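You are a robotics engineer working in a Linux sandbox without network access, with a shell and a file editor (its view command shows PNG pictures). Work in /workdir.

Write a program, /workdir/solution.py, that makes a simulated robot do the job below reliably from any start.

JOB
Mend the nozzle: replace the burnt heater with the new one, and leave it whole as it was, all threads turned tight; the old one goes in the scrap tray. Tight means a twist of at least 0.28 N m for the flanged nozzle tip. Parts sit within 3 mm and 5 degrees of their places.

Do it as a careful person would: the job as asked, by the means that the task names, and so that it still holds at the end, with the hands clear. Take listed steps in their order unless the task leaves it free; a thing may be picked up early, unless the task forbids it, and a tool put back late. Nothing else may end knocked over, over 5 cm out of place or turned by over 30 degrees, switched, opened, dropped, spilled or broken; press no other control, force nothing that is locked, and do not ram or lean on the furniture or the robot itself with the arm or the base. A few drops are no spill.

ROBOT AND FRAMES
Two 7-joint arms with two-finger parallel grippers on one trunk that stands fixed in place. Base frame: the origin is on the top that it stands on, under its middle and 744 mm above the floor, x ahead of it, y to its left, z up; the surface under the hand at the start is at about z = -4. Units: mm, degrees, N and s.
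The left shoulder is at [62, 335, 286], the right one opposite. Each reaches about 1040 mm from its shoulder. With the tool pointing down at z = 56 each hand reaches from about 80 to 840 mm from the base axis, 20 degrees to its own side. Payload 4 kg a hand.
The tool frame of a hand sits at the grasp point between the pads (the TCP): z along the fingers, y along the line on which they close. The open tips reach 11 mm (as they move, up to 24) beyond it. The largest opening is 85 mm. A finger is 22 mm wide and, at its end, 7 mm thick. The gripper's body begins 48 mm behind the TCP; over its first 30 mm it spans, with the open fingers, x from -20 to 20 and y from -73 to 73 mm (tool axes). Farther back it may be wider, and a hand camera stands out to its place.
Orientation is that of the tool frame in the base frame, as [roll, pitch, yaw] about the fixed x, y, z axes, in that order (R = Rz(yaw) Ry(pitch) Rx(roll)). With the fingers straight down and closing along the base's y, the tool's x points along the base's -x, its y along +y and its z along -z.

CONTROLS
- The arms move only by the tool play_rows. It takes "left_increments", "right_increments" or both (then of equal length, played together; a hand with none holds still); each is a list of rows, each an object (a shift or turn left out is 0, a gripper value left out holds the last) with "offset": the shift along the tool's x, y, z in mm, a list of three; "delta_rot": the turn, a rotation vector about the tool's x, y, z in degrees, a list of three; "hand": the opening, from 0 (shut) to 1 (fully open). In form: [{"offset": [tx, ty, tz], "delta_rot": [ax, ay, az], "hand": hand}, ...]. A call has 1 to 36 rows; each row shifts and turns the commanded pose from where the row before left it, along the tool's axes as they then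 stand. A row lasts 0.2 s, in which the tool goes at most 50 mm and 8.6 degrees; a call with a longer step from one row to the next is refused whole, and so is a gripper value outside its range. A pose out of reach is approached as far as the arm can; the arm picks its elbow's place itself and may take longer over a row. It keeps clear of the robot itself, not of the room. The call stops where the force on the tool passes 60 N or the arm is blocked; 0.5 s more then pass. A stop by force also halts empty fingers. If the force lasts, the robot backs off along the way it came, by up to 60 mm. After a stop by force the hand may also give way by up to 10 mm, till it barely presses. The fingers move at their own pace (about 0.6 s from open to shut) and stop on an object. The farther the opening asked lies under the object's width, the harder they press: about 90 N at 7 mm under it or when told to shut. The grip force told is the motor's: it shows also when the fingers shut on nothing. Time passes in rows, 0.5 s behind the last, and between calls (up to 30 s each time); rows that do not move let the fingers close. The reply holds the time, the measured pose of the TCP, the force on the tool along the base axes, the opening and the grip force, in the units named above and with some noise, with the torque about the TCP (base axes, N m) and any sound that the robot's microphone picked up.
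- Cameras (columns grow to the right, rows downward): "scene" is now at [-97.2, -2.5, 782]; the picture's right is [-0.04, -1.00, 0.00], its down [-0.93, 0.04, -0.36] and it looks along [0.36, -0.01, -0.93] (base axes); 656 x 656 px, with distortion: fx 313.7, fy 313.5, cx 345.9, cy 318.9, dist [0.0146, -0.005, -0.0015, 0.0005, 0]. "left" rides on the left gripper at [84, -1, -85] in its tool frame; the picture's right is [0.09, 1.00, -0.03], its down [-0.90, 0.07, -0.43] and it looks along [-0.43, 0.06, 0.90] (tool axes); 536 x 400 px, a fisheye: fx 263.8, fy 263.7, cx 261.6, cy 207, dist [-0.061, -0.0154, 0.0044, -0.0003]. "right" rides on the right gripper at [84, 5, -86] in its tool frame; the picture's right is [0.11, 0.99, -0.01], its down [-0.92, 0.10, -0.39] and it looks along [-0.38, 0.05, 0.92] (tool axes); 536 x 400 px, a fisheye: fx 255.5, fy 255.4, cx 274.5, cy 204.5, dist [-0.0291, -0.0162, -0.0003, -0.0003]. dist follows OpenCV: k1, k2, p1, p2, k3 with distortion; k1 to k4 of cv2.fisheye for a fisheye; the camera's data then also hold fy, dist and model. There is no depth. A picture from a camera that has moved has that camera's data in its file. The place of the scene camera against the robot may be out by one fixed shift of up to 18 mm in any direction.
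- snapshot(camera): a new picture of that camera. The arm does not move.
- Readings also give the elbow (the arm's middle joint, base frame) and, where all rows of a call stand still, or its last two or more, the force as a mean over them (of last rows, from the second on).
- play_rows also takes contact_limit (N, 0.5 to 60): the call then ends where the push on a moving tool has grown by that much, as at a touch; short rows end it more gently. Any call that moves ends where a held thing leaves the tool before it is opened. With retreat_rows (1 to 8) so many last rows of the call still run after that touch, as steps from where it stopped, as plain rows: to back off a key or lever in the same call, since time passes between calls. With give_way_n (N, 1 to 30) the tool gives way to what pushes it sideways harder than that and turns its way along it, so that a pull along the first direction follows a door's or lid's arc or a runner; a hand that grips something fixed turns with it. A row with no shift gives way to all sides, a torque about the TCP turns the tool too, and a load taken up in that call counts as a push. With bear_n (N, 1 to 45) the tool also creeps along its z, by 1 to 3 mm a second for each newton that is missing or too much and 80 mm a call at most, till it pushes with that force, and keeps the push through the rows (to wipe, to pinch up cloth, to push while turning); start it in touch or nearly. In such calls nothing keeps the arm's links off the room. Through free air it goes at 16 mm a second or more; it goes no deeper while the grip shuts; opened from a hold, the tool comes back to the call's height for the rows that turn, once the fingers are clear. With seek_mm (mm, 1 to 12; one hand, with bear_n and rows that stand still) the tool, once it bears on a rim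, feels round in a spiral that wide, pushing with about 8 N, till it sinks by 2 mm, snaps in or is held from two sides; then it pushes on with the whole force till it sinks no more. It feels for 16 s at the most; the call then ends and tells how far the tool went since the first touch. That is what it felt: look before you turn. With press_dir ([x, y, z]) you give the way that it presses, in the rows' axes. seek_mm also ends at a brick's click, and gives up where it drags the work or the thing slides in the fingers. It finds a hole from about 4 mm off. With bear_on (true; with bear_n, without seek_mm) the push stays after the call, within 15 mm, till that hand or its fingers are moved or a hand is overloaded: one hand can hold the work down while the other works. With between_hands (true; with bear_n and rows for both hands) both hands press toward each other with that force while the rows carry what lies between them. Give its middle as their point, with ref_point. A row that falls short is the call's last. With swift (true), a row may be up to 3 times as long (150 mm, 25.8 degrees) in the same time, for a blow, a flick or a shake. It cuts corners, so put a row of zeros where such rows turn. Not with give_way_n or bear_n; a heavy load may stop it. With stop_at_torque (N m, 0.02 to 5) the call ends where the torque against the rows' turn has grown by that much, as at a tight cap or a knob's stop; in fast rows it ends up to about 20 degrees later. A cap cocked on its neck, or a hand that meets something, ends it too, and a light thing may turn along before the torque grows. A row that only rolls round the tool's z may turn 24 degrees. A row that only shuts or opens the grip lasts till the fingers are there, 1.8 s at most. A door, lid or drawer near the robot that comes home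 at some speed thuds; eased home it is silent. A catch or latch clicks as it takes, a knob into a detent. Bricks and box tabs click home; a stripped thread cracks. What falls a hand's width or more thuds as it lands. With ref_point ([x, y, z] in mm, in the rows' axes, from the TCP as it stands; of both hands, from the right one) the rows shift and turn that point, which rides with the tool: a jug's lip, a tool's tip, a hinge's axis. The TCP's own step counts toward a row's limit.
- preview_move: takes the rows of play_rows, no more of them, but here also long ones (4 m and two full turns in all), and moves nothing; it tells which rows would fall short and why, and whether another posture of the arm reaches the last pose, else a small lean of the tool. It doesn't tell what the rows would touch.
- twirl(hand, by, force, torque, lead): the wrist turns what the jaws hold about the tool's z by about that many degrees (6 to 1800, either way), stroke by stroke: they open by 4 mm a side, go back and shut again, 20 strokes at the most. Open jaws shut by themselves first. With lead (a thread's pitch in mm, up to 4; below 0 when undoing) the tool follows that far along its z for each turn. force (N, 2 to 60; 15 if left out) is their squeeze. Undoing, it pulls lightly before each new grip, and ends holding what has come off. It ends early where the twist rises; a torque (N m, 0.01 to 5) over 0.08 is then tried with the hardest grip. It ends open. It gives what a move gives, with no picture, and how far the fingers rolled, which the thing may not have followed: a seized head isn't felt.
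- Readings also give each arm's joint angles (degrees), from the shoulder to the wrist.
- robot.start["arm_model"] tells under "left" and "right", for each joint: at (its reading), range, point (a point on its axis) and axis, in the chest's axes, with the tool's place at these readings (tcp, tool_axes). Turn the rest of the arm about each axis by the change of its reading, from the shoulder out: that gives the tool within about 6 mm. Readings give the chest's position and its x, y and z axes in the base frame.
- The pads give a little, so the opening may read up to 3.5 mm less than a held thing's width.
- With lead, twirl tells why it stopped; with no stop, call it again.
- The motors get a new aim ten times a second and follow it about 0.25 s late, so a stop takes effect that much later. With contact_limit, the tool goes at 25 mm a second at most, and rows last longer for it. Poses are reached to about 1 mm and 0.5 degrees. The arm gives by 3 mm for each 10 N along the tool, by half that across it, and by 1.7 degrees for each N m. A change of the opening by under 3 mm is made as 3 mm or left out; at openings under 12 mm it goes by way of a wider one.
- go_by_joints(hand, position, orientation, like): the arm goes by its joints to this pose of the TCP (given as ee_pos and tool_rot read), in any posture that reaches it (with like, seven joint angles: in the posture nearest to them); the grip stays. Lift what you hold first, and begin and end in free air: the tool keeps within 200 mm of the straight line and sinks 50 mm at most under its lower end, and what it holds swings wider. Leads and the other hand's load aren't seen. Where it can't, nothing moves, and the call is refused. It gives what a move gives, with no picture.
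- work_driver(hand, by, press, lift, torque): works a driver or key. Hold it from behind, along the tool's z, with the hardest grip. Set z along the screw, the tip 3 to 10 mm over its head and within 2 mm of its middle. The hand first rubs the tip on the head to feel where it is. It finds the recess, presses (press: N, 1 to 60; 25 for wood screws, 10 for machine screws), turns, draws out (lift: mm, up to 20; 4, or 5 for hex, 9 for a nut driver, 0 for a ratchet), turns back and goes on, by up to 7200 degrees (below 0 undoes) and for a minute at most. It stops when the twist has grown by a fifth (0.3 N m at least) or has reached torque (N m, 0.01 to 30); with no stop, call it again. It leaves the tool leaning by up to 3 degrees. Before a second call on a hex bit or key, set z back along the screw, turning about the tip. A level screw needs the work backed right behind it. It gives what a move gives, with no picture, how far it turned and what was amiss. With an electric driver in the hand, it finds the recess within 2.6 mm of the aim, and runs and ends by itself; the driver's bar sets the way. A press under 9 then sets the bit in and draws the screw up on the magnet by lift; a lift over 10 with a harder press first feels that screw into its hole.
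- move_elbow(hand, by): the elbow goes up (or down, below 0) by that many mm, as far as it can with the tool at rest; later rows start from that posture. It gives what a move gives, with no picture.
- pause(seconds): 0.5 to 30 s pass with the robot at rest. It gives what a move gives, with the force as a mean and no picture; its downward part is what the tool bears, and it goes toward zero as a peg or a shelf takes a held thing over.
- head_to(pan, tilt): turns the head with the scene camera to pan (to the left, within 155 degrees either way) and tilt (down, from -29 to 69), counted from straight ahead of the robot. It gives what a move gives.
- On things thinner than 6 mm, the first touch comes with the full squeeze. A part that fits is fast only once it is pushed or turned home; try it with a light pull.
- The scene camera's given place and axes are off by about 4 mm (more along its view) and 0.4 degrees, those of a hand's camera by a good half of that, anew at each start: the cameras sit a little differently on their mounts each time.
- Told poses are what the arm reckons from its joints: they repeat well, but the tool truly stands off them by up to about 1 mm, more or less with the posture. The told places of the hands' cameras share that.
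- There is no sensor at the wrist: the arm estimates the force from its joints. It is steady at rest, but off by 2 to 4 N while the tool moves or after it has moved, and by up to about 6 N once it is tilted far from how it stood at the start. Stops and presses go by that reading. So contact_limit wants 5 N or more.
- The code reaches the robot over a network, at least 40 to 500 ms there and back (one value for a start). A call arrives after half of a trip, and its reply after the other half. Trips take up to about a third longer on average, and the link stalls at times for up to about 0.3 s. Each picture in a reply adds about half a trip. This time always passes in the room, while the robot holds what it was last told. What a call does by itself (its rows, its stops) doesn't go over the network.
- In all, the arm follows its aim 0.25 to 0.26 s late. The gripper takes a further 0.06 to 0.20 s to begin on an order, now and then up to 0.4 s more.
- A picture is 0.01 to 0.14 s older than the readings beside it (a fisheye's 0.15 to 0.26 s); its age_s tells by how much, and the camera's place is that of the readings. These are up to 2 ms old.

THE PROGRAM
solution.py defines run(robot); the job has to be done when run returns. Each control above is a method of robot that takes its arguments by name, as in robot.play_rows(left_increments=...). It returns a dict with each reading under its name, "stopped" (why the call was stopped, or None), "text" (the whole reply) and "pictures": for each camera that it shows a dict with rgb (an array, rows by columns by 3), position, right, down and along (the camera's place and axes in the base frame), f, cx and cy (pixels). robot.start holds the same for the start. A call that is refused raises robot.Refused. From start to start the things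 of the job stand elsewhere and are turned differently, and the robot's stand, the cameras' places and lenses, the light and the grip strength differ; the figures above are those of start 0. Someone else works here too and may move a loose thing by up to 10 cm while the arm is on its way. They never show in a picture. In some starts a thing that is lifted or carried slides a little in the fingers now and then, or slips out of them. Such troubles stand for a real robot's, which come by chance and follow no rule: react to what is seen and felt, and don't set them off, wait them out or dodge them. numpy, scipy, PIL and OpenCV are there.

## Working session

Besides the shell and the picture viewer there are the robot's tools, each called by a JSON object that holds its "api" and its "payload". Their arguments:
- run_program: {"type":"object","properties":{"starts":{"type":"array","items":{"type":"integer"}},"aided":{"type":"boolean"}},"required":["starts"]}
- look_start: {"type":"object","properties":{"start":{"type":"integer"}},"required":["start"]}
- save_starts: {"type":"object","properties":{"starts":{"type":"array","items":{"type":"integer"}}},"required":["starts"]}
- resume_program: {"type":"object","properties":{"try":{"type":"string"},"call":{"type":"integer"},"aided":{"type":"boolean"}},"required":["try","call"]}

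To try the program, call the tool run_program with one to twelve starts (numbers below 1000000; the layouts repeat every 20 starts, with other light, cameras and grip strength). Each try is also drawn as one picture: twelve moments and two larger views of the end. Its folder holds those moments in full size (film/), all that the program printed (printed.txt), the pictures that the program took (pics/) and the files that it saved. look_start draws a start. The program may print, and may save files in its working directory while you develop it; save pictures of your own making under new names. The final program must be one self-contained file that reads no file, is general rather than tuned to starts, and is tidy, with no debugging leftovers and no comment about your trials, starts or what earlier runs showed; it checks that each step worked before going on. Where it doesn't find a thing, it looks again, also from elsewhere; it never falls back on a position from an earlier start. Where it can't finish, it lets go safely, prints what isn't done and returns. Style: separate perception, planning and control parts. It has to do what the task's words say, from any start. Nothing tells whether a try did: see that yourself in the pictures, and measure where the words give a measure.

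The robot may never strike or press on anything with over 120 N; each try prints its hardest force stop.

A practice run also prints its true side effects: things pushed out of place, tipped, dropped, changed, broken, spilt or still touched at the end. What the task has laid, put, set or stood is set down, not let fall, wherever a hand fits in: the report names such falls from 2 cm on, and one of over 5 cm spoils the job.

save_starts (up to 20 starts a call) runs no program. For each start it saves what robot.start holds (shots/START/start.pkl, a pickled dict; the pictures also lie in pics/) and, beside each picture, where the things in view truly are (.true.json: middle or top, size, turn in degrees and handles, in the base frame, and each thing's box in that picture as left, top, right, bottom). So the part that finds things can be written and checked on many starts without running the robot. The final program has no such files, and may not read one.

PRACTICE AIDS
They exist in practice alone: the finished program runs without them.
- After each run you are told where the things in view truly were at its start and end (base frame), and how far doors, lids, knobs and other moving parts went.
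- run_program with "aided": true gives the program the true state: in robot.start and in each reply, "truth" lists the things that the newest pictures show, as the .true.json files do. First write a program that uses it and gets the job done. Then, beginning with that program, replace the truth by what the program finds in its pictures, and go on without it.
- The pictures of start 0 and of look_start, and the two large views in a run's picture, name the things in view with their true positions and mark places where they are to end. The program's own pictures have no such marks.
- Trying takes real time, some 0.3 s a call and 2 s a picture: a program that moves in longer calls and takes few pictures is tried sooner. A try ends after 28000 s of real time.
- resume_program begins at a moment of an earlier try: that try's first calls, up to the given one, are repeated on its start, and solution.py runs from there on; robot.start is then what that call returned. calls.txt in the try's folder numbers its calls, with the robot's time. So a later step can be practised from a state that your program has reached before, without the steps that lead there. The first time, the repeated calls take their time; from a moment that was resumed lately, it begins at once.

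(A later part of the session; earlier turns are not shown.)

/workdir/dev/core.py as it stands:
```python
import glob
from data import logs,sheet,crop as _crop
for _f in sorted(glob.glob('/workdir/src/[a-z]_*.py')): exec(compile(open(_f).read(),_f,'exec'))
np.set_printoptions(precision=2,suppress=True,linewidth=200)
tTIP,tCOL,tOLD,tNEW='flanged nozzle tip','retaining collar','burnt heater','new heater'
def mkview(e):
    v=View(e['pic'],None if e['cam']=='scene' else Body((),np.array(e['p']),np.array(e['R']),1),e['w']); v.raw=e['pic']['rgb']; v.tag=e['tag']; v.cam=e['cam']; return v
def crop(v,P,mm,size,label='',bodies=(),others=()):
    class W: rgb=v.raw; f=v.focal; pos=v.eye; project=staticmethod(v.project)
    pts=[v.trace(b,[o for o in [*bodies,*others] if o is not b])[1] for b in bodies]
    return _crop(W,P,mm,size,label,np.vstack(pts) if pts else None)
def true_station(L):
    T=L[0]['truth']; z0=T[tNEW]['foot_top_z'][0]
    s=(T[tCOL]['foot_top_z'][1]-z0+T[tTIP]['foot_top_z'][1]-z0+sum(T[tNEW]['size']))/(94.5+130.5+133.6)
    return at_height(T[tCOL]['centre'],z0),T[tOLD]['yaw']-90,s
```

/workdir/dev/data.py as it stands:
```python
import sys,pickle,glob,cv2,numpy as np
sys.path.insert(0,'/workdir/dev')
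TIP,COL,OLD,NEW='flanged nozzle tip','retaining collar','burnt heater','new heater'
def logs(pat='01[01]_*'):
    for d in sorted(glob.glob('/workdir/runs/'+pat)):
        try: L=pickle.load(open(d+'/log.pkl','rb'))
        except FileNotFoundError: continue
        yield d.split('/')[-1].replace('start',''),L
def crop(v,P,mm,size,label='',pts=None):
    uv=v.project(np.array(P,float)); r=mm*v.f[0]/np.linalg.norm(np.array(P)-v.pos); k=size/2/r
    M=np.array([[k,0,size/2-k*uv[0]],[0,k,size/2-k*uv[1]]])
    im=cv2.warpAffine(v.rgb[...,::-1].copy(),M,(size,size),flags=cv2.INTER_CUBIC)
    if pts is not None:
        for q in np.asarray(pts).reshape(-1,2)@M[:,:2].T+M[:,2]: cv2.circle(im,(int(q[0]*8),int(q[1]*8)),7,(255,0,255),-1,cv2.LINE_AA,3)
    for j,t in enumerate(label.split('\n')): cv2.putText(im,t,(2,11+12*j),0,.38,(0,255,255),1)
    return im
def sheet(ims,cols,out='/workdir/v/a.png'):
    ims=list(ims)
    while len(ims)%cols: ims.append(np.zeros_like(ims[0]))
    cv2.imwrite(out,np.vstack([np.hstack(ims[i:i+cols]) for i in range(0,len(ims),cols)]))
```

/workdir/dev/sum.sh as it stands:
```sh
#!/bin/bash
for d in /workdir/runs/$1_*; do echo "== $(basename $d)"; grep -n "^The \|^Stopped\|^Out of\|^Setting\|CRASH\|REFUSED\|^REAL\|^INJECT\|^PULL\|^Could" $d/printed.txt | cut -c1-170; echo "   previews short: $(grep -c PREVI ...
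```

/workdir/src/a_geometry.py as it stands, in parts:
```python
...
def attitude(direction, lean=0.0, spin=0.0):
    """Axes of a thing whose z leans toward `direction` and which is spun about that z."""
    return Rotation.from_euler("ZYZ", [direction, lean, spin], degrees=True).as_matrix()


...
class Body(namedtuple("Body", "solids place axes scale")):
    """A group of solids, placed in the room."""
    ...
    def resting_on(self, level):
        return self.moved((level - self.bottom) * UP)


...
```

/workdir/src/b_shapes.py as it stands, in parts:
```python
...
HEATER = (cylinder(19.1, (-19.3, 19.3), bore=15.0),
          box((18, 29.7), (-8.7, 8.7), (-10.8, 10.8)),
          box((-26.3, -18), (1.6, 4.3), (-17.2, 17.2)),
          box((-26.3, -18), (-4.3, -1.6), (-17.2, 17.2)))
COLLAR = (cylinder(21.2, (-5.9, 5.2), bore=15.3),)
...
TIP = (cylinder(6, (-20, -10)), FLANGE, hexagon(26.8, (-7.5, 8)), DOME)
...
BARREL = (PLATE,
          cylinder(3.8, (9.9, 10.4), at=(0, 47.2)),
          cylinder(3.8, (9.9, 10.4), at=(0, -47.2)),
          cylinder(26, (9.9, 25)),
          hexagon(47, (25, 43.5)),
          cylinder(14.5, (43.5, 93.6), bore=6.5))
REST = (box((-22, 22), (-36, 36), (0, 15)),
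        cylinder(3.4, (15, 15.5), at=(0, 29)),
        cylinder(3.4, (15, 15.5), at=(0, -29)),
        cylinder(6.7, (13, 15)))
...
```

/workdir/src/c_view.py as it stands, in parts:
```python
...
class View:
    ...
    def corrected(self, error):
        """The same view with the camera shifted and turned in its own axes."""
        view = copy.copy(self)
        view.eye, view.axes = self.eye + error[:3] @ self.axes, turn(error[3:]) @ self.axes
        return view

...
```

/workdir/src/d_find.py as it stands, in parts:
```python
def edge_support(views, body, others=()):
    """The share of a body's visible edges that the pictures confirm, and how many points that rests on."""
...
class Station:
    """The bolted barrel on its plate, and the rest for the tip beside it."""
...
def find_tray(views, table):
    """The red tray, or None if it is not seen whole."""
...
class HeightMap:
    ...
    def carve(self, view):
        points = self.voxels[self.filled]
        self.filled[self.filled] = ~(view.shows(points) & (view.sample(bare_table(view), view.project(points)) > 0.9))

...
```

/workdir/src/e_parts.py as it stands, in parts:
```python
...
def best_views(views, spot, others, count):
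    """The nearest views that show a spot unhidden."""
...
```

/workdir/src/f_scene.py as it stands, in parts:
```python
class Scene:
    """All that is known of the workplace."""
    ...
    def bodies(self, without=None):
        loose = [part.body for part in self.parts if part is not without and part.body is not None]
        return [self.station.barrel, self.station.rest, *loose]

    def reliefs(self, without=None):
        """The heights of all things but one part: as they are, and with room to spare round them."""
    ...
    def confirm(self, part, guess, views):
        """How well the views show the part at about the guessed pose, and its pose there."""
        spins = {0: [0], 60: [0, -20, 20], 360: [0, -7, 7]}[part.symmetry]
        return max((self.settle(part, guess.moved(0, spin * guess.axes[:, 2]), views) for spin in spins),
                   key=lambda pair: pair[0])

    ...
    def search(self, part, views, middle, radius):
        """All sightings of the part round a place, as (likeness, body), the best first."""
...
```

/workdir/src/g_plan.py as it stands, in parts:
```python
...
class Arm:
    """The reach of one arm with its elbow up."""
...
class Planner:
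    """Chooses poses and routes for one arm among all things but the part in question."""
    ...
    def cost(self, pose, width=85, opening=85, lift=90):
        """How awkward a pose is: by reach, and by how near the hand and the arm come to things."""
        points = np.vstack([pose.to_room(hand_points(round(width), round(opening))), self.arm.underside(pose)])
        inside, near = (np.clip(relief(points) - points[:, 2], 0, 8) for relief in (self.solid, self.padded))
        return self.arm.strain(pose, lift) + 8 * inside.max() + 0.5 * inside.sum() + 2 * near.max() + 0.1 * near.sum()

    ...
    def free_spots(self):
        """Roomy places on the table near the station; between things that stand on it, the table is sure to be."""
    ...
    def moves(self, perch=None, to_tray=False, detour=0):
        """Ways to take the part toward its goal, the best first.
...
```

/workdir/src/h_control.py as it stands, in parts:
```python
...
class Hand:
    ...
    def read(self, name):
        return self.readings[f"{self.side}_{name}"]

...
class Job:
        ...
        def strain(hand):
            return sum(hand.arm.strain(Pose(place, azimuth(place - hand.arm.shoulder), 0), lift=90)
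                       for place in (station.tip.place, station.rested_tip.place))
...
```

{"api": "run_program", "payload": {"starts": [2,7,14,21], "aided": true}}

```text
start 2: the program ran to its end; ended at 1094 s after 614 calls; force stops 0; side effects: none; picture: runs/017_start2/film.png
truly, at the start (base frame, mm): new heater middle [152.0, -161.0, 14.0], turned -5.0 degrees; retaining collar middle [186.0, -19.0, 83.0], turned -80.0 degrees; flanged nozzle tip middle [186.0, -19.0, 101.0], turned 82.0 degrees; burnt heater middle [183.0, -20.0, 57.0], turned -80.0 degrees; scrap tray top [176.0, 140.0, -2.0], turned -79.0 degrees; leaflet middle [452.0, -41.0, 125.0], turned -83.0 degrees; clogged filter cartridge middle [601.0, -411.0, 59.0], turned 100.0 degrees; mould cleaner spray middle [324.0, -440.0, 129.0], turned 48.0 degrees; steel flask middle [542.0, 310.0, 114.0], turned 52.0 degrees; scrap tray middle [176.0, 140.0, 8.0], turned -79.0 degrees
truly, at the end (base frame, mm): new heater middle [184.0, -20.0, 57.0], turned -81.0 degrees; retaining collar middle [186.0, -19.0, 83.0], turned -92.0 degrees; flanged nozzle tip middle [219.0, -142.0, 9.0], turned 82.0 degrees; burnt heater middle [197.0, 190.0, 17.0], turned 140.0 degrees; scrap tray top [188.0, 143.0, -2.0], turned -80.0 degrees; leaflet middle [452.0, -41.0, 125.0], turned -83.0 degrees; mould cleaner spray middle [324.0, -440.0, 129.0], turned 48.0 degrees; scrap tray middle [188.0, 143.0, 8.0], turned -80.0 degrees

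start 7: the program ran to its end; ended at 1117 s after 719 calls; force stops 0; side effects: none; picture: runs/017_start7/film.png
truly, at the start (base frame, mm): new heater middle [81.0, -154.0, 17.0], turned -129.0 degrees; retaining collar middle [241.0, 26.0, 86.0], turned -96.0 degrees; flanged nozzle tip middle [241.0, 26.0, 104.0], turned -96.0 degrees; burnt heater middle [238.0, 26.0, 60.0], turned -96.0 degrees; scrap tray top [256.0, 197.0, 1.0], turned -94.0 degrees; leaflet middle [480.0, -47.0, 121.0], turned -104.0 degrees; scrap tray middle [256.0, 197.0, 12.0], turned -94.0 degrees; water bottle middle [558.0, -378.0, 98.0], turned -78.0 degrees
truly, at the end (base frame, mm): new heater middle [233.0, -196.0, 16.0], turned 130.0 degrees; retaining collar middle [180.0, -114.0, 3.0], turned -96.0 degrees; flanged nozzle tip middle [287.0, -106.0, 25.0], turned -157.0 degrees; burnt heater middle [255.0, 194.0, 21.0], turned -16.0 degrees; scrap tray top [256.0, 197.0, 1.0], turned -94.0 degrees; leaflet middle [480.0, -47.0, 121.0], turned -104.0 degrees; water bottle middle [558.0, -378.0, 98.0], turned -78.0 degrees

start 14: the program ran to its end; ended at 1311 s after 714 calls; force stops 0; side effects: noz burnt was dropped, not set down; picture: runs/017_start14/film.png
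truly, at the start (base frame, mm): new heater middle [72.0, -223.0, 9.0], turned -23.0 degrees; retaining collar middle [224.0, -84.0, 76.0], turned -97.0 degrees; flanged nozzle tip middle [224.0, -84.0, 95.0], turned -67.0 degrees; burnt heater middle [222.0, -84.0, 51.0], turned -97.0 degrees; scrap tray top [259.0, 180.0, -6.0], turned -87.0 degrees; steel flask middle [508.0, -474.0, 111.0], turned 135.0 degrees; leaflet middle [532.0, -132.0, 113.0], turned -92.0 degrees; scrap tray middle [259.0, 180.0, 5.0], turned -87.0 degrees
truly, at the end (base frame, mm): new heater middle [104.0, -143.0, 8.0], turned 113.0 degrees; retaining collar middle [294.0, 35.0, -4.0], turned -97.0 degrees; flanged nozzle tip middle [269.0, -216.0, 18.0], turned -126.0 degrees; burnt heater middle [275.0, 238.0, 13.0], turned 0.0 degrees; scrap tray top [260.0, 187.0, -6.0], turned -87.0 degrees

start 21: the program ran to its end; ended at 1024 s after 702 calls; force stops 0; side effects: none; picture: runs/017_start21/film.png
truly, at the start (base frame, mm): new heater middle [385.0, 252.0, 10.0], turned -53.0 degrees; retaining collar middle [434.0, 177.0, 77.0], turned -165.0 degrees; flanged nozzle tip middle [434.0, 177.0, 95.0], turned 50.0 degrees; burnt heater middle [433.0, 179.0, 52.0], turned -165.0 degrees; scrap tray top [563.0, 293.0, -4.0], turned -141.0 degrees; leaflet middle [406.0, -115.0, 123.0], turned -147.0 degrees; scrap tray middle [563.0, 293.0, 8.0], turned -141.0 degrees
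truly, at the end (base frame, mm): new heater middle [236.0, 47.0, 9.0], turned 33.0 degrees; retaining collar middle [427.0, 346.0, -3.0], turned -161.0 degrees; flanged nozzle tip middle [328.0, 87.0, 19.0], turned 169.0 degrees; burnt heater middle [564.0, 294.0, 15.0], turned -165.0 degrees; scrap tray top [563.0, 293.0, -4.0], turned -141.0 degrees; leaflet middle [406.0, -115.0, 123.0], turned -147.0 degrees
```

```bash
cd /workdir && dev/sum.sh 017
```

```text
== 017_start14
214:INJECT drop burnt heater [258.6 179.2  44.4]
215:The burnt heater: injected; trying again.
259:INJECT drop new heater+ [ 200.  -110.5  305.3]
260:The new heater: injected; trying again.
589:Stopped: the new heater could not be brought to its place. Not done: fit the new heater, the collar and the tip; turn the tip tight; check the finished work.
592:REAL 1008 CPU 183
   previews short: 0
== 017_start2
170:INJECT drop retaining collar [  66.3 -158.8   95.5]
171:The retaining collar: injected; trying again.
214:INJECT drop burnt heater [177.3 141.   50.4]
215:The burnt heater: injected; trying again.
290:The retaining collar: the fingers did not close on it as planned; trying again.
358:INJECT drop nozzle tip+ [202.5 -41.  144.2]
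359:The nozzle tip: injected; trying again.
453:Stopped: the nozzle tip was not found. Not done: fit the new heater, the collar and the tip; turn the tip tight; check the finished work.
456:REAL 868 CPU 171
   previews short: 4
== 017_start21
249:INJECT drop new heater+ [415.6 207.2 128.1]
250:The new heater: injected; trying again.
569:Stopped: the new heater could not be brought to its place. Not done: fit the new heater, the collar and the tip; turn the tip tight; check the finished work.
572:REAL 786 CPU 112
   previews short: 0
== 017_start7
262:INJECT drop new heater+ [140.  -88.  138.4]
263:The new heater: injected; trying again.
595:Stopped: the new heater could not be brought to its place. Not done: fit the new heater, the collar and the tip; turn the tip tight; check the finished work.
598:REAL 904 CPU 180
   previews short: 0
```

```bash
cd /workdir && for s in 21 7 14; do echo == $s; n=$(grep -n "INJECT drop new" runs/017_start$s/printed.txt | head -1 | cut -d: -f1); sed -n "$n,\$p" runs/017_start$s/printed.txt | grep -v "^  #\|^$" | sed "s/', '.*'\]/'/" | cut -c1-170 | head -30; done
```

```text
== 21
INJECT drop new heater+ [415.6 207.2 128.1]
The new heater: injected; trying again.
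SEARCH new heater ['0.56 [434.2 301.2   9.6] lean 89 dir -58 face 31.7' TRUE [435.0, 302.0, 9.0] face -58 tilt 90 (11.2s)
CONFIRM new heater 0.63 [433.5 301.3  10.4] lean 89 dir 121 face 31.7 TRUE [435.0, 302.0, 9.0] face -58 tilt 90 (0.3s)
MOVES ['158(0) [435.4 302.4  18.1] y301 t0 w54 o71 -> [236.2  47.4  18.3] y-59 t0'] (3.7s)
FIND_IN_HAND [-0.9  2.7  8.5] moved [-0.1  0.5  1.2] swing 0.7 (0.0s)
FIND_IN_HAND [-1.1  2.8  8.2] moved [-0.2  0.  -0.3] swing 0.2 (0.1s)
LOWER True depth 0 off [ 0.5 -0.  -0.4] (0.0s)
CONFIRM new heater 0.57 [234.7  45.9   9.9] lean 90 dir -59 face 31.2 TRUE [236.0, 47.0, 9.0] face -59 tilt 90 (0.3s)
MOVES ['198(0) [236.7  47.1  17.6] y-59 t0 w54 o71 -> [236.3  47.4  18.1] y-59 t0'] (4.1s)
FIND_IN_HAND [0.2 2.9 7.2] moved [-0.2  0.6  0.2] swing 0.1 (0.0s)
FIND_IN_HAND [-0.2  2.8  7. ] moved [-0.3 -0.1 -0.2] swing -0.3 (0.0s)
LOWER True depth 0 off [-0.  -0.1 -0.5] (0.0s)
CONFIRM new heater 0.56 [233.6  46.7   9.7] lean 89 dir -59 face 30.9 TRUE [235.0, 48.0, 9.0] face -59 tilt 90 (0.3s)
MOVES ['238(0) [235.6  47.8  17.4] y-59 t0 w54 o71 -> [236.3  47.4  18.3] y-59 t0'] (3.8s)
FIND_IN_HAND [-0.7  2.9  8.7] moved [-0.1  0.6  0.4] swing -0.1 (0.0s)
FIND_IN_HAND [-1.1  2.9  8.2] moved [-0.4  0.  -0.5] swing -0.7 (0.0s)
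LOWER True depth 0 off [-0.3  0.  -0.9] (0.0s)
CONFIRM new heater 0.59 [233.9  46.5   9.9] lean 89 dir -58 face 31.6 TRUE [235.0, 48.0, 9.0] face -58 tilt 90 (0.3s)
MOVES ['278(0) [235.8  47.7  17.6] y-58 t0 w54 o71 -> [236.2  47.4  18.4] y-58 t0'] (3.8s)
FIND_IN_HAND [-1.   2.8  8.1] moved [-0.1  0.5  0.4] swing -1.3 (0.0s)
FIND_IN_HAND [-1.2  3.2  8. ] moved [-0.2  0.4 -0.1] swing -0.6 (0.0s)
LOWER True depth 0 off [ 0.3 -0.1 -0.6] (0.0s)
CONFIRM new heater 0.57 [234.8  45.9   9.9] lean 90 dir -58 face 31.9 TRUE [236.0, 47.0, 9.0] face -58 tilt 90 (0.3s)
MOVES ['318(0) [236.8  47.1  17.7] y-58 t0 w54 o71 -> [236.3  47.4  18.2] y-58 t0'] (4.1s)
FIND_IN_HAND [-0.3  2.6  9.2] moved [-0.1  0.3  0.3] swing -0.4 (0.0s)
FIND_IN_HAND [-0.6  2.7  9.2] moved [-0.2  0.1 -0. ] swing 0.0 (0.1s)
LOWER True depth 0 off [ 0.6  0.1 -0.2] (0.0s)
CONFIRM new heater 0.56 [235.2  46.2  10.4] lean 89 dir -58 face 31.5 TRUE [236.0, 48.0, 9.0] face -58 tilt 90 (0.3s)
MOVES ['358(0) [237.1  47.4  18.2] y-58 t0 w54 o71 -> [236.3  47.5  19.2] y-58 t0'] (4.1s)
== 7
INJECT drop new heater+ [140.  -88.  138.4]
The new heater: injected; trying again.
SEARCH new heater ['0.51 [ 157.3 -276.8   14.5] lean 86 dir -138 face -49.2' TRUE [161.0, -276.0, 16.0] face 42 tilt 90 (12.3s)
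CONFIRM new heater 0.53 [ 158.3 -275.5   17.8] lean 87 dir -137 face -48.4 TRUE [161.0, -276.0, 16.0] face 42 tilt 90 (0.3s)
MOVES ['160(6) [ 160.9 -276.5   25. ] y43 t10 w56 o73 -> [ 233.2 -196.    25.9] y43 t10'] (4.4s)
FIND_IN_HAND [-0.4 -2.2  7.4] moved [-0.2  0.2 -0.1] swing 0.6 (0.0s)
FIND_IN_HAND [-0.5 -2.5  7.9] moved [-0.2 -0.2  0.4] swing -0.1 (0.1s)
LOWER True depth 0 off [ 0.4 -0.8 -1. ] (0.0s)
CONFIRM new heater 0.54 [ 230.9 -195.5   17.6] lean 90 dir -138 face -48.2 TRUE [233.0, -196.0, 16.0] face 42 tilt 90 (0.3s)
MOVES ['191(0) [ 232.5 -197.3   24.9] y-138 t0 w56 o73 -> [ 232.2 -196.9   24.6] y-138 t0'] (3.7s)
FIND_IN_HAND [-0.1  3.   7.3] moved [-0.1  0.7  0.8] swing 2.2 (0.0s)
FIND_IN_HAND [-0.6  3.2  7. ] moved [-0.4  0.2 -0.3] swing -1.6 (0.1s)
LOWER True depth 0 off [-0.2  0.3  0.4] (0.0s)
CONFIRM new heater 0.50 [ 230.3 -194.5   17. ] lean 89 dir -138 face -48.5 TRUE [233.0, -195.0, 16.0] face 42 tilt 90 (0.3s)
SEARCH new heater ['0.48 [ 230.1 -194.8   16.9] lean 89 dir -138 face -48.1' TRUE [233.0, -195.0, 16.0] face 42 tilt 90 (6.4s)
MOVES ['231(0) [ 231.9 -196.3   24.3] y-138 t0 w57 o74 -> [ 232.1 -196.8   24.5] y-138 t0'] (3.6s)
FIND_IN_HAND [-1.3  2.7  6.9] moved [-0.5  0.3 -0.1] swing 0.1 (0.0s)
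FIND_IN_HAND [-1.5  3.1  7.3] moved [-0.3  0.4  0.4] swing -0.4 (0.0s)
LOWER True depth 0 off [ 0.2 -0.3 -0.1] (0.0s)
CONFIRM new heater 0.47 [ 230.6 -195.4   17.3] lean 89 dir -138 face -49.0 TRUE [233.0, -196.0, 16.0] face 42 tilt 90 (0.3s)
SEARCH new heater ['0.47 [ 230.6 -195.5   17.2] lean 89 dir -138 face -48.7' TRUE [233.0, -196.0, 16.0] face 42 tilt 90 (7.7s)
MOVES ['271(0) [ 232.2 -197.2   24.6] y-138 t0 w56 o73 -> [ 232.1 -196.9   24.8] y-138 t0'] (4.1s)
FIND_IN_HAND [-0.2  2.9  7.9] moved [-0.5  0.5  0.6] swing -0.4 (0.0s)
FIND_IN_HAND [-0.4  3.2  8.1] moved [-0.3  0.3  0.2] swing -0.6 (0.1s)
LOWER True depth 0 off [-0.3 -0.2  0. ] (0.0s)
CONFIRM new heater 0.47 [ 230.4 -195.3   17.4] lean 89 dir -139 face -49.1 TRUE [232.0, -196.0, 16.0] face 42 tilt 90 (0.3s)
SEARCH new heater ['0.48 [ 230.4 -195.3   17.3] lean 89 dir -139 face -49.1' TRUE [232.0, -196.0, 16.0] face 42 tilt 90 (8.3s)
MOVES ['311(0) [ 232.  -197.1   24.6] y-139 t0 w56 o73 -> [ 232.1 -196.9   24.5] y-139 t0'] (4.0s)
FIND_IN_HAND [-1.1  2.7  7. ] moved [-0.4  0.3 -0.1] swing -0.3 (0.0s)
FIND_IN_HAND [-1.4  3.   7.4] moved [-0.3  0.3  0.5] swing 0.0 (0.1s)
== 14
INJECT drop new heater+ [ 200.  -110.5  305.3]
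The new heater: injected; trying again.
SEARCH new heater ['0.55 [  33.5 -187.7    8.4] lean 90 dir 24 face 114.3' TRUE [33.0, -185.0, 8.0] face 25 tilt 90 (4.6s)
CONFIRM new heater 0.51 [  33.6 -187.7    8.5] lean 89 dir -156 face 114.3 TRUE [33.0, -185.0, 8.0] face 25 tilt 90 (0.2s)
SEARCH new heater ['0.51 [  33.5 -187.7    8.6] lean 89 dir -156 face 114.7' TRUE [33.0, -185.0, 8.0] face 25 tilt 90 (4.8s)
MOVES ['175(22) [  32.7 -185.6   16.1] y-156 t0 w55 o72 -> [ 103.6 -142.8   17.6] y-156 t0'] (3.7s)
FIND_IN_HAND [ 0.  -2.6  8.4] moved [-0.5 -0.3  0.3] swing 0.5 (0.0s)
FIND_IN_HAND [-0.4 -2.5  8.5] moved [-0.4  0.   0.2] swing 0.3 (0.0s)
LOWER True depth 0 off [ 0.7  0.2 -1.1] (0.0s)
CONFIRM new heater 0.51 [ 104.9 -145.5    8.9] lean 88 dir -156 face 114.4 TRUE [104.0, -143.0, 8.0] face 24 tilt 90 (0.3s)
SEARCH new heater ['0.51 [ 104.8 -145.5    8.9] lean 88 dir -156 face 114.4' TRUE [104.0, -143.0, 8.0] face 24 tilt 90 (6.1s)
MOVES ['192(0) [ 103.9 -143.4   16.5] y-156 t0 w55 o72 -> [ 103.6 -142.7   18.1] y-156 t0'] (3.9s)
FIND_IN_HAND [-0.2 -2.8  8.1] moved [-0.1 -0.4  0.5] swing 0.7 (0.0s)
FIND_IN_HAND [-0.3 -2.7  8.2] moved [-0.1  0.1  0.1] swing 0.1 (0.1s)
LOWER True depth 0 off [ 0.2 -0.1 -1.7] (0.0s)
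CONFIRM new heater 0.52 [ 105.  -145.1    9. ] lean 88 dir -156 face 114.5 TRUE [105.0, -143.0, 8.0] face 24 tilt 90 (0.3s)
SEARCH new heater ['0.51 [ 105.2 -145.1    8.8] lean 89 dir -156 face 114.7' TRUE [105.0, -143.0, 8.0] face 24 tilt 90 (4.7s)
MOVES ['232(0) [ 104.  -143.    16.6] y-156 t0 w55 o72 -> [ 103.5 -142.7   18.2] y-156 t0'] (4.0s)
FIND_IN_HAND [-0.2 -2.8  7.6] moved [-0.1 -0.4  0.4] swing 0.6 (0.0s)
FIND_IN_HAND [-0.3 -2.8  7.8] moved [-0.1 -0.   0.3] swing 0.0 (0.1s)
LOWER True depth 0 off [-0.6 -0.5 -1.6] (0.0s)
CONFIRM new heater 0.51 [ 104.5 -145.7    8.7] lean 88 dir -156 face 115.1 TRUE [104.0, -143.0, 8.0] face 24 tilt 90 (0.4s)
SEARCH new heater ['0.50 [ 104.5 -145.6    8.7] lean 88 dir -156 face 115.2' TRUE [104.0, -143.0, 8.0] face 24 tilt 90 (6.6s)
MOVES ['272(0) [ 103.5 -143.6   16.3] y-156 t0 w55 o72 -> [ 103.5 -142.7   18.2] y-156 t0'] (4.4s)
FIND_IN_HAND [-0.  -2.7  8.1] moved [-0.1 -0.4  0.7] swing 0.6 (0.0s)
FIND_IN_HAND [-0.1 -2.7  8.2] moved [-0.1 -0.1  0.1] swing -0.1 (0.1s)
LOWER True depth 0 off [ 0.4 -0.3 -2.1] (0.0s)
CONFIRM new heater 0.51 [ 104.9 -145.5    9.1] lean 88 dir -156 face 114.7 TRUE [104.0, -143.0, 8.0] face 24 tilt 90 (0.4s)
SEARCH new heater ['0.51 [ 105.1 -145.5    8.9] lean 89 dir -156 face 114.8' TRUE [104.0, -143.0, 8.0] face 24 tilt 90 (5.3s)
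MOVES ['312(0) [ 104.  -143.4   16.7] y-156 t0 w55 o72 -> [ 103.5 -142.7   18.3] y-156 t0'] (4.4s)
```

```bash
cd /workdir/dev && cat >> core.py <<'E'
def replay(name,upto=None):
    """scene + views from a run of the real program"""
    import re
    n,L=next(logs(name)); txt=open('/workdir/runs/%s/printed.txt'%name).read()
    m=re.findall(r'FITTED \[(.*?)\] front (\S+) s (\S+) err \[(.*?)\]',txt)[-1]
    st=Station(np.array(m[0].split(),float),float(m[1]),float(m[2])); err=L[-1]['err']
    sh=np.array([62,335,286.]); sc=Scene(st,[sh,sh*[1,-1,1]])
    class VV(dict):
        def __missing__(s,i): s[i]=mkview(L[i]).corrected(err); return s[i]
    V=VV()
    for i in range(24): sc.map.carve(V[i])
    sc.tray=find_tray([V[i] for i in range(4,15)],st.table)
    T={}
    for e in L[:15]: T.update(e['truth'])
    sc.new.body=Body(HEATER,np.array(T[tNEW]['centre'],float),attitude(T[tNEW]['yaw']-90),st.scale); sc.reliefs()
    return sc,Arm(sh),V,L
E
cat > t14.py <<'E'
from core import *
for name,cases in (('017_start21',[([434,301,10],-58),([235,46,10],-59)]),('017_start7',[([158,-275,17],-137),([231,-195,17],-138)]),('017_start14',[([33,-187,8],24),([104,-145,8],24)])):
    sc,arm,V,L=replay(name); sc.tip.body=sc.station.rested_tip; sc.collar.body=sc.old.body=None
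    for p,d in cases:
        sc.new.body=Body(HEATER,np.array(p,float),attitude(d,90,71),sc.station.scale).resting_on(sc.station.table)
        P=Planner(arm,sc,sc.new); M=[m for m in P.moves(perch=sc.station.heater) if abs(m.release.tilt-m.grasp.pose.tilt)>45]
        print(name,p,[(s.round(),round(c)) for s,c in P.free_spots()][:4])
        for m in M[:3]: print('   %.0f g%.0f'%(m.cost,m.grasp.cost),m.grasp.pose,'%.0f strain %.0f'%(P.cost(m.grasp.pose,m.grasp.width,m.grasp.opening),arm.strain(m.grasp.pose,90)),m.release,'%.0f strain %.0f'%(P.cost(m.release,m.grasp.width,m.grasp.opening),arm.strain(m.release,90)))
E
python t14.py | sed 's/np.float64//g; s/Pose(place=array//g; s/\([0-9]\.[0-9]\)[0-9]*/\1/g'; cd ..; sed -n '170,185p;214,226p;280,292p;358,455p' runs/017_start2/printed.txt | grep -v "^  #\|^$" | cut -c1-250
```

```text
017_start21 [434, 301, 10] [(array([414., 326.,  -8.]), 8), (array([234.,  46.,  -8.]), 20), (array([294., 166.,  -8.]), 25), (array([604., 166.,  -8.]), 72)]
   148 g12 ([437.2, 299.9,  17.5]), yaw=(-58.0), tilt=20) 0 strain 0 ([407.4, 323.0,  13.1]), yaw=(-318.0), tilt=(-69.9)) 23 strain 23
   156 g18 ([437.9, 298.9,  16.9]), yaw=(-58.0), tilt=30) 0 strain 0 ([407.8, 323.4,  14.3]), yaw=(-318.0), tilt=(-59.9)) 27 strain 27
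   184 g12 ([437.2, 299.9,  17.5]), yaw=(-58.0), tilt=20) 0 strain 0 ([237.5 ,  53.0,  13.1]), yaw=(262.0), tilt=(-69.9)) 45 strain 7
017_start21 [235, 46, 10] [(array([414., 326.,  -8.]), 8), (array([234.,  46.,  -8.]), 20), (array([294., 166.,  -8.]), 25), (array([604., 166.,  -8.]), 72)]
   181 g47 ([238.2,  44.9 ,  17.5]), yaw=(-59.0), tilt=20) 35 strain 0 ([407.4, 323.1,  13.1]), yaw=(-319.0), tilt=(-69.9)) 20 strain 20
   214 g6 ([237.5,  46.  ,  17.8]), yaw=(-59.0), tilt=10) 0 strain 0 ([407.1, 322.9,  11.8]), yaw=(-319.0), tilt=(-79.9)) 91 strain 21
   223 g47 ([238.2,  44.9 ,  17.5]), yaw=(-59.0), tilt=20) 35 strain 0 ([237.6,  52.9,  13.1]), yaw=(261.0), tilt=(-69.9)) 49 strain 10
017_start7 [158, -275, 17] [(array([ 191., -115.,   -2.]), 7), (array([   1., -165.,   -2.]), 26), (array([141.,  55.,  -2.]), 50), (array([131., 145.,  -2.]), 50)]
   832 g374 ([ 159.5, -276.6,   24.2]), yaw=(-137.0), tilt=0) 374 strain 0 ([ 183.3 , -113.1,   17.2]), yaw=(3.0), tilt=(-90.0)) 340 strain 62
   834 g374 ([ 159.5, -276.6,   24.2]), yaw=(-137.0), tilt=0) 374 strain 0 ([   7.9 , -167.0,   17.2]), yaw=(-177.0), tilt=(-90.0)) 325 strain 45
   844 g591 ([ 158.6, -277.5,   24.1]), yaw=(-137.0), tilt=10) 585 strain 0 ([   7.7, -167.0,   18.5]), yaw=(-177.0), tilt=(-80.0)) 121 strain 45
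017_start7 [231, -195, 17] [(array([ 191., -115.,   -2.]), 7), (array([   1., -165.,   -2.]), 26), (array([141.,  55.,  -2.]), 50), (array([131., 145.,  -2.]), 50)]
   276 g24 ([ 231.6, -197.5,   24.1]), yaw=(-137.9), tilt=10) 18 strain 0 ([   7.7, -167.1,   18.5]), yaw=(-177.9), tilt=(-80.0)) 121 strain 43
   284 g24 ([ 231.6, -197.5,   24.1]), yaw=(-137.9), tilt=10) 18 strain 0 ([124.5, 149.2,  18.5]), yaw=(-378.0), tilt=(-80.0)) 101 strain 40
   291 g24 ([ 231.6, -197.5,   24.1]), yaw=(-137.9), tilt=10) 18 strain 0 ([   8.0, -164.5,   18.5]), yaw=(-158.0), tilt=(-80.0)) 137 strain 75
017_start14 [33, -187, 8] [(array([294.,  35.,  -9.]), 10), (array([ 104., -145.,   -9.]), 13), (array([ 174., -205.,   -9.]), 16), (array([ -36., -175.,   -9.]), 21)]
   164 g24 ([  36.5, -182.9,   15.6]), yaw=(24.0), tilt=40) 0 strain 0 ([ 109.4, -148.5,   14.8]), yaw=(-196.0), tilt=(-49.9)) 27 strain 27
   164 g24 ([  36.5, -182.9,   15.6]), yaw=(24.0), tilt=40) 0 strain 0 ([ 110.4, -146.6,   14.8]), yaw=(-175.9), tilt=(-49.9)) 28 strain 28
   170 g24 ([  36.5, -182.9,   15.6]), yaw=(24.0), tilt=40) 0 strain 0 ([ -29.5, -176.6,   14.8]), yaw=(-176.0), tilt=(-49.9)) 26 strain 26
017_start14 [104, -145, 8] [(array([294.,  35.,  -9.]), 10), (array([ 104., -145.,   -9.]), 13), (array([ 174., -205.,   -9.]), 16), (array([ -36., -175.,   -9.]), 21)]
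   207 g108 ([ 109.0, -140.3 ,   13.6]), yaw=(204.0), tilt=-60) 72 strain 54 ([290.1,  35.7,  16.5]), yaw=(-156.0), tilt=(29.9)) 0 strain 0
   207 g108 ([ 109.0, -140.3 ,   13.6]), yaw=(204.0), tilt=-60) 72 strain 54 ([290.5,  37.1,  16.5]), yaw=(-175.9), tilt=(29.9)) 0 strain 0
   212 g108 ([ 109.0, -140.3 ,   13.6]), yaw=(204.0), tilt=-60) 72 strain 54 ([ 104.7, -149.1,   16.5]), yaw=(-56.0), tilt=(29.9)) 0 strain 0
INJECT drop retaining collar [  66.3 -158.8   95.5]
The retaining collar: injected; trying again.
SEARCH retaining collar ['0.79 [ 111.  -103.9    0.8] lean 0 dir -113 face -1.4', '0.00 [187.1 -18.1  80.8] lean 1 dir -172 face 0.3'] TRUE [111.0, -104.0, 0.0] face -179 tilt 0 (0.6s)
INJECT drop burnt heater [177.3 141.   50.4]
The burnt heater: injected; trying again.
SEARCH burnt heater ['0.54 [199.5 191.6  18. ] lean 0 dir 179 face -129.8', '0.19 [29.8 17.4 10.9] lean 88 dir -45 face -135.7', '0.18 [-6.1 -0.2 15.2] lean 88 dir -88 face -178.7'] TRUE [197.0, 190.0, 17.0] face 50 tilt 180 (11.7s)
MOVES ['0(0) [ 110.8 -104.1   18.7] y259 t0 w43 o60 -> [186.  -19.3 101.3] y-101 t-0'] (0.8s)
The retaining collar: the fingers did not close on it as planned; trying again.
INJECT drop nozzle tip+ [202.5 -41.  144.2]
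The nozzle tip: injected; trying again.
SEARCH nozzle tip ['0.34 [190.2 -20.6 100.8] lean 4 dir -27 face 31.8', '0.33 [ 221.7 -141.7    9.9] lean 105 dir 177 face -64.1', '0.29 [364.  -37.4   9.1] lean 107 dir 170 face -8.7'] TRUE [219.0, -142.0, 9.0] face -8 tilt 108 (11.3s)
CONFIRM nozzle tip 0.32 [190.1 -20.1  99.5] lean 5 dir -42 face 48.6 TRUE [219.0, -142.0, 9.0] face -8 tilt 108 (0.3s)
SEARCH nozzle tip ['0.31 [ 222.2 -141.8   10.8] lean 104 dir 177 face -68.1', '0.30 [188.  -19.3 100.3] lean 6 dir -176 face 3.0', '0.17 [169.7   5.8  20.4] lean 106 dir 122 face -122.6'] TRUE [219.0, -142.0, 9.0] face -8 tilt 108 (7.3s)
CONFIRM nozzle tip 0.37 [ 221.3 -142.3   10. ] lean 108 dir -179 face -59.3 TRUE [219.0, -142.0, 9.0] face -8 tilt 108 (0.2s)
SEARCH nozzle tip ['0.37 [ 221.3 -142.4   10.1] lean 108 dir -179 face -59.5', '0.18 [185.5 -27.  102.8] lean 0 dir -169 face 13.7', '0.15 [ 375.7 -104.4   14.7] lean 33 dir -139 face -94.7'] TRUE [219.0, -142.0, 9.0] face -8 tilt 108 (9.4s)
SEARCH nozzle tip ['0.31 [ 227.8 -142.3   12.5] lean 115 dir 175 face -53.2', '0.30 [178.3 -19.3 102.7] lean 1 dir 81 face 3.4', '0.29 [121.2 135.9  10.3] lean 107 dir -172 face -56.0'] TRUE [219.0, -142.0, 9.0] face -8 tilt 108 (11.7s)
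CONFIRM nozzle tip 0.20 [ 227.2 -142.3   13. ] lean 118 dir 170 face -51.1 TRUE [219.0, -142.0, 9.0] face -8 tilt 108 (0.2s)
SEARCH nozzle tip ['0.35 [ 221.1 -142.3    9.8] lean 108 dir -179 face -60.0', '0.16 [191.6 -24.6 103.1] lean 3 dir -31 face 24.8', '0.13 [ 373.3 -104.8   15.1] lean 35 dir -135 face -99.8'] TRUE [219.0, -142.0, 9.0] face -8 tilt 108 (6.4s)
CONFIRM nozzle tip 0.26 [179.4 -18.7 101.4] lean 1 dir -96 face 21.5 TRUE [219.0, -142.0, 9.0] face -8 tilt 108 (0.3s)
SEARCH nozzle tip ['0.34 [ 222.  -142.1   10.7] lean 104 dir 177 face -67.7', '0.29 [184.4 -16.9  99.9] lean 3 dir -46 face 13.0', '0.16 [173.5   5.5  22.2] lean 108 dir 105 face -73.4'] TRUE [219.0, -142.0, 9.0] face -8 tilt 108 (7.7s)
  PREVIEW left hand would fall short: row 3 (row 3: the arm would meet the other arm; short by 40.0 mm and 7.0 degrees; no clear posture reaches the last pose f
  PREVIEW left hand would fall short: row 3 (row 3: the arm would meet the other arm; short by 31.0 mm and 6.0 degrees; no clear posture reaches the last pose f
  PREVIEW left hand would fall short: row 2, 3 (row 2: the arm would meet the other arm; short by 69.0 mm and 16.0 degrees; another posture of the arm reaches t
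  PREVIEW left hand would fall short: row 2, 3, 4 (row 2: the arm would meet the other arm; short by 37.0 mm and 15.0 degrees; another posture of the arm reache
SEARCH nozzle tip ['0.40 [180.4 -21.4 102.2] lean 6 dir 171 face 21.9', '0.27 [ 215.4 -131.6   13.4] lean 39 dir 88 face 82.8', '0.24 [ 6.2 43.8 11.2] lean 106 dir 75 face -170.2'] TRUE [219.0, -142.0, 9.0] face -8 tilt 108 (10.4s)
CONFIRM nozzle tip 0.29 [180.8 -20.9 103.3] lean 8 dir 161 face 38.4 TRUE [219.0, -142.0, 9.0] face -8 tilt 108 (0.2s)
SEARCH nozzle tip ['0.30 [188.9 -19.1  99.5] lean 2 dir -153 face 30.7', '0.28 [ 224.3 -141.9   10.9] lean 111 dir 178 face -56.5', '0.10 [177.3  -0.1  23. ] lean 36 dir -44 face -9.4'] TRUE [219.0, -142.0, 9.0] face -8 tilt 108 (4.8s)
CONFIRM nozzle tip 0.16 [ 215.9 -131.9   14. ] lean 42 dir 90 face 54.3 TRUE [219.0, -142.0, 9.0] face -8 tilt 108 (0.2s)
SEARCH nozzle tip ['0.37 [ 221.2 -142.4   10.1] lean 108 dir -178 face -59.3', '0.15 [185.7 -24.  101.9] lean 1 dir 159 face -0.1', '0.15 [ 375.1 -103.6   13.1] lean 37 dir -166 face -166.2'] TRUE [219.0, -142.0, 9.0] face -8 tilt 108 (7.0s)
Stopped: the nozzle tip was not found. Not done: fit the new heater, the collar and the tip; turn the tip tight; check the finished work.
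```

```bash
cd /workdir/dev && grep -B14 "CONFIRM nozzle tip 0.37" ../runs/017_start2/printed.txt | grep pic; grep -B8 "did not close" ../runs/017_start2/printed.txt | cut -c1-150; grep -A14 "did not close" ../runs/017_start2/printed.txt | grep -v "^  #" | cut -c1-200; cat > t15.py <<'E'
from core import *
import sys
sc,arm,V,L=replay('017_start2'); sc.new.body=sc.station.heater; sc.old.body=None
ids=list(map(int,sys.argv[1:])); vs=[V[i] for i in ids]
r=sc.search(sc.tip,vs,np.array([221,-142,10.]),60); b=r[0][1]; print(r[0][0],edge_support(vs,b))
sheet([crop(v,b.place,45,400) for v in vs]+[crop(v,b.place,45,400,'',[b]) for v in vs],3)
E
python t15.py $(grep -B14 "CONFIRM nozzle tip 0.37" ../runs/017_start2/printed.txt | grep pic | tail -3 | awk '{print $3}')
```

```text
  #482 pic 91
  #486 pic 92
  #490 pic 93
  #494 pic 94
  #498 pic 95
  #502 pic 96
  #370 pic 70
  #371 647.0 1 [ 111.3 -102.8   69.6] [ 180.    0. -101.] F [-2.1 -0.8 -0.8] Tz -0.02 w 60.3 g 0 q [ -71  -42 -136  106  -39   48   56] el 593
  #372 648.0 1 [ 110.4 -104.9   65.4] [ 180.     0.1 -101. ] F [-0.6 -0.2  2.1] Tz -0.06 w 60.3 g 0 q [ -71  -43 -136  106  -40   48   56] el 590
  #373 648.9 1 [ 111.7 -104.4   62.1] [ 180.    0. -101.] F [0.1 0.6 0.3] Tz -0.03 w 60.3 g 0 q [ -72  -44 -136  106  -40   47   57] el 588
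  #374 649.8 1 [ 110.3 -104.1   60.7] [ 180.    0. -101.] F [-0.9 -0.3  0.5] Tz -0.02 w 60.3 g 0 q [ -71  -44 -137  106  -40   47   57] el 588
  #375 652.8 11 contact [ 110.4 -103.5   18.6] [ 180.     0.1 -101. ] F [0.3 1.5 2. ] Tz -0.09 w 60.3 g 0 q [ -76  -47 -144  108  -42   40   58] el 57
  #376 653.9 1 [ 110.2 -103.6   18.8] [ 180.    0. -101.] F [0.2 1.5 1.9] Tz -0.1 w 35.1 g 0 q [ -76  -46 -144  108  -42   40   58] el 573
  #377 655.2 1 [ 110.2 -103.6   18.7] [ 180.    0. -101.] F [0.3 1.5 2. ] Tz -0.09 w 60.3 g 0 q [ -76  -46 -144  108  -42   40   58] el 573
The retaining collar: the fingers did not close on it as planned; trying again.
The retaining collar: the fingers did not close on it as planned; trying again.
CONFIRM retaining collar 0.00 [ 111.1 -103.9    0.8] lean 0 dir 36 face -10.9 TRUE [109.0, -7.0, 0.0] face 178 tilt 0 (0.1s)
SEARCH retaining collar ['0.78 [109.5  -7.3   0.9] lean 0 dir -97 face -2.3', '0.00 [191.8 -23.3  82.5] lean 2 dir 105 face -0.2'] TRUE [109.0, -7.0, 0.0] face 178 tilt 0 (0.5s)
0.3706553172584244 (np.float64(0.3706553172584244), 460)
```

View /workdir/v/a.png

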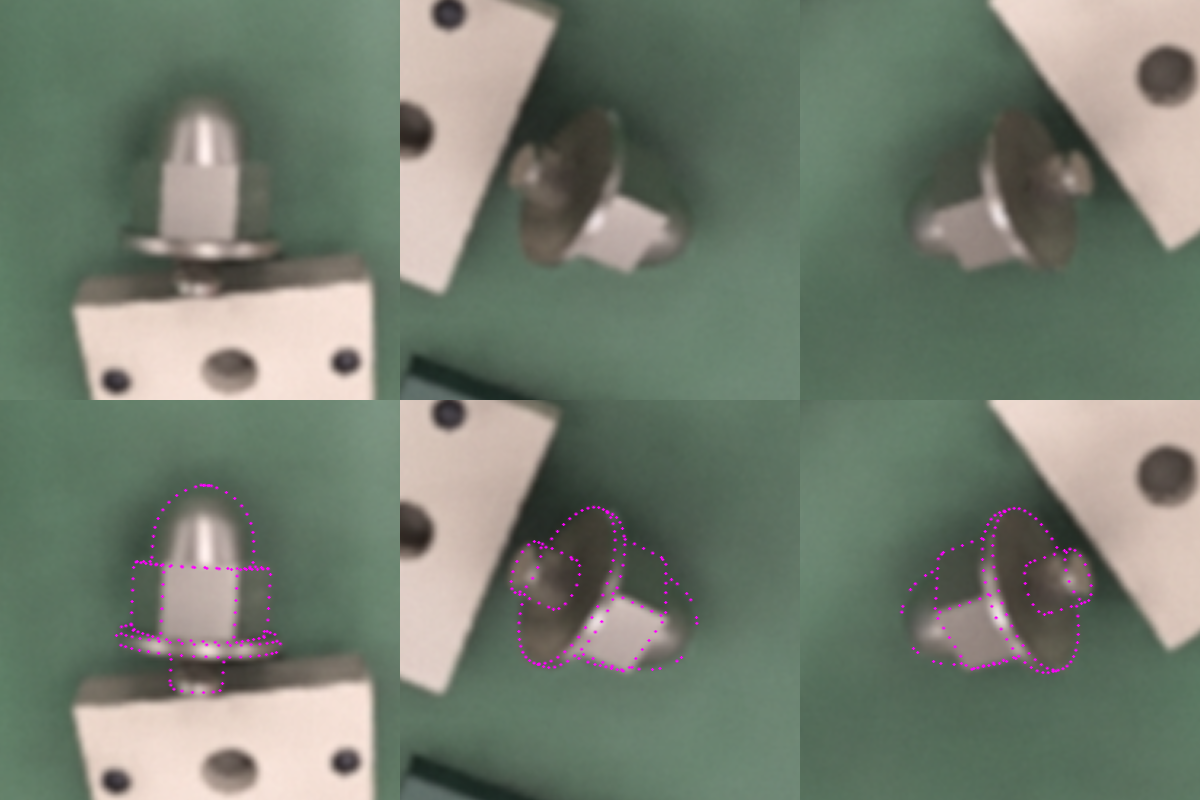

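```bash
cd /workdir/dev && cat > cands.py <<'E'
from core import *
import re,pickle,sys
def parse(s,solids,scale):
    m=re.match(r"(\S+) \[(.*?)\] lean (\S+) dir (\S+) face (\S+)",s); lean,d,f=map(float,m.groups()[2:])
    return float(m[1]),np.array(m[2].split(),float),lean,d,f
out=[]
for name in sys.argv[2:]:
    sc,arm,V,L=replay(name); parts={p.name:p for p in sc.parts}; ids=[]; fresh=True; last=None
    for line in open('/workdir/runs/%s/printed.txt'%name):
        if ' pic ' in line:
            if not fresh: ids=[]; fresh=True
            ids.append(int(line.split()[-1]))
        elif line.startswith(('MOVES','LOWER','The ','FIND_')): fresh=False
        m=re.match(r"(CONFIRM|SEARCH) (\w+ \w+) (.*) TRUE \[(.*?)\]",line)
        if not m: continue
        fresh=False; part=parts[m[2]]; true=np.array(m[4].split(','),float)
        if len(ids)>8: continue
        vs=[V[i] for i in ids]
        if m[1]=='CONFIRM':
            s,p,lean,d,f=parse(m[3],0,0); last=p
            if lean>3: continue
            found=[sc.confirm(part,Body(part.solids,p,attitude(f),sc.station.scale),vs)]
        else:
            mid=np.mean([v.pose.place for v in vs],0); found=sc.search(part,vs,mid,140 if mid[2]<250 else 220)[:4]
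        for s,b in found:
            ok=np.linalg.norm(b.place-true)<6
            if s>.15:
                near=best_views(vs,b.place,sc.bodies(part),3)
                out.append(dict(run=name,ids=[ids[vs.index(v)] for v in near],part=part.name,ok=ok,score=s,body=b[1:],far=np.mean([np.linalg.norm(v.eye-b.place) for v in near]),dist=np.linalg.norm(b.place-true),
                    others=[([BARREL,REST,TIP,COLLAR,HEATER].index(o.solids),o[1:]) for o in sc.bodies(part)]))
            if ok and s>.4: part.body=b
        V.clear()
pickle.dump(out,open(sys.argv[1],'wb'))
E
(python cands.py c1.pkl 017_start2 014_start11 015_start0 015_start1 &  python cands.py c2.pkl 017_start7 015_start2 014_start4 015_start8 015_start12; wait) 2>&1 | tail; ls -la c?.pkl
```

```text
-rw-r--r-- 1 agent agent 62982 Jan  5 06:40 c1.pkl
-rw-r--r-- 1 agent agent 61824 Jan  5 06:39 c2.pkl
```

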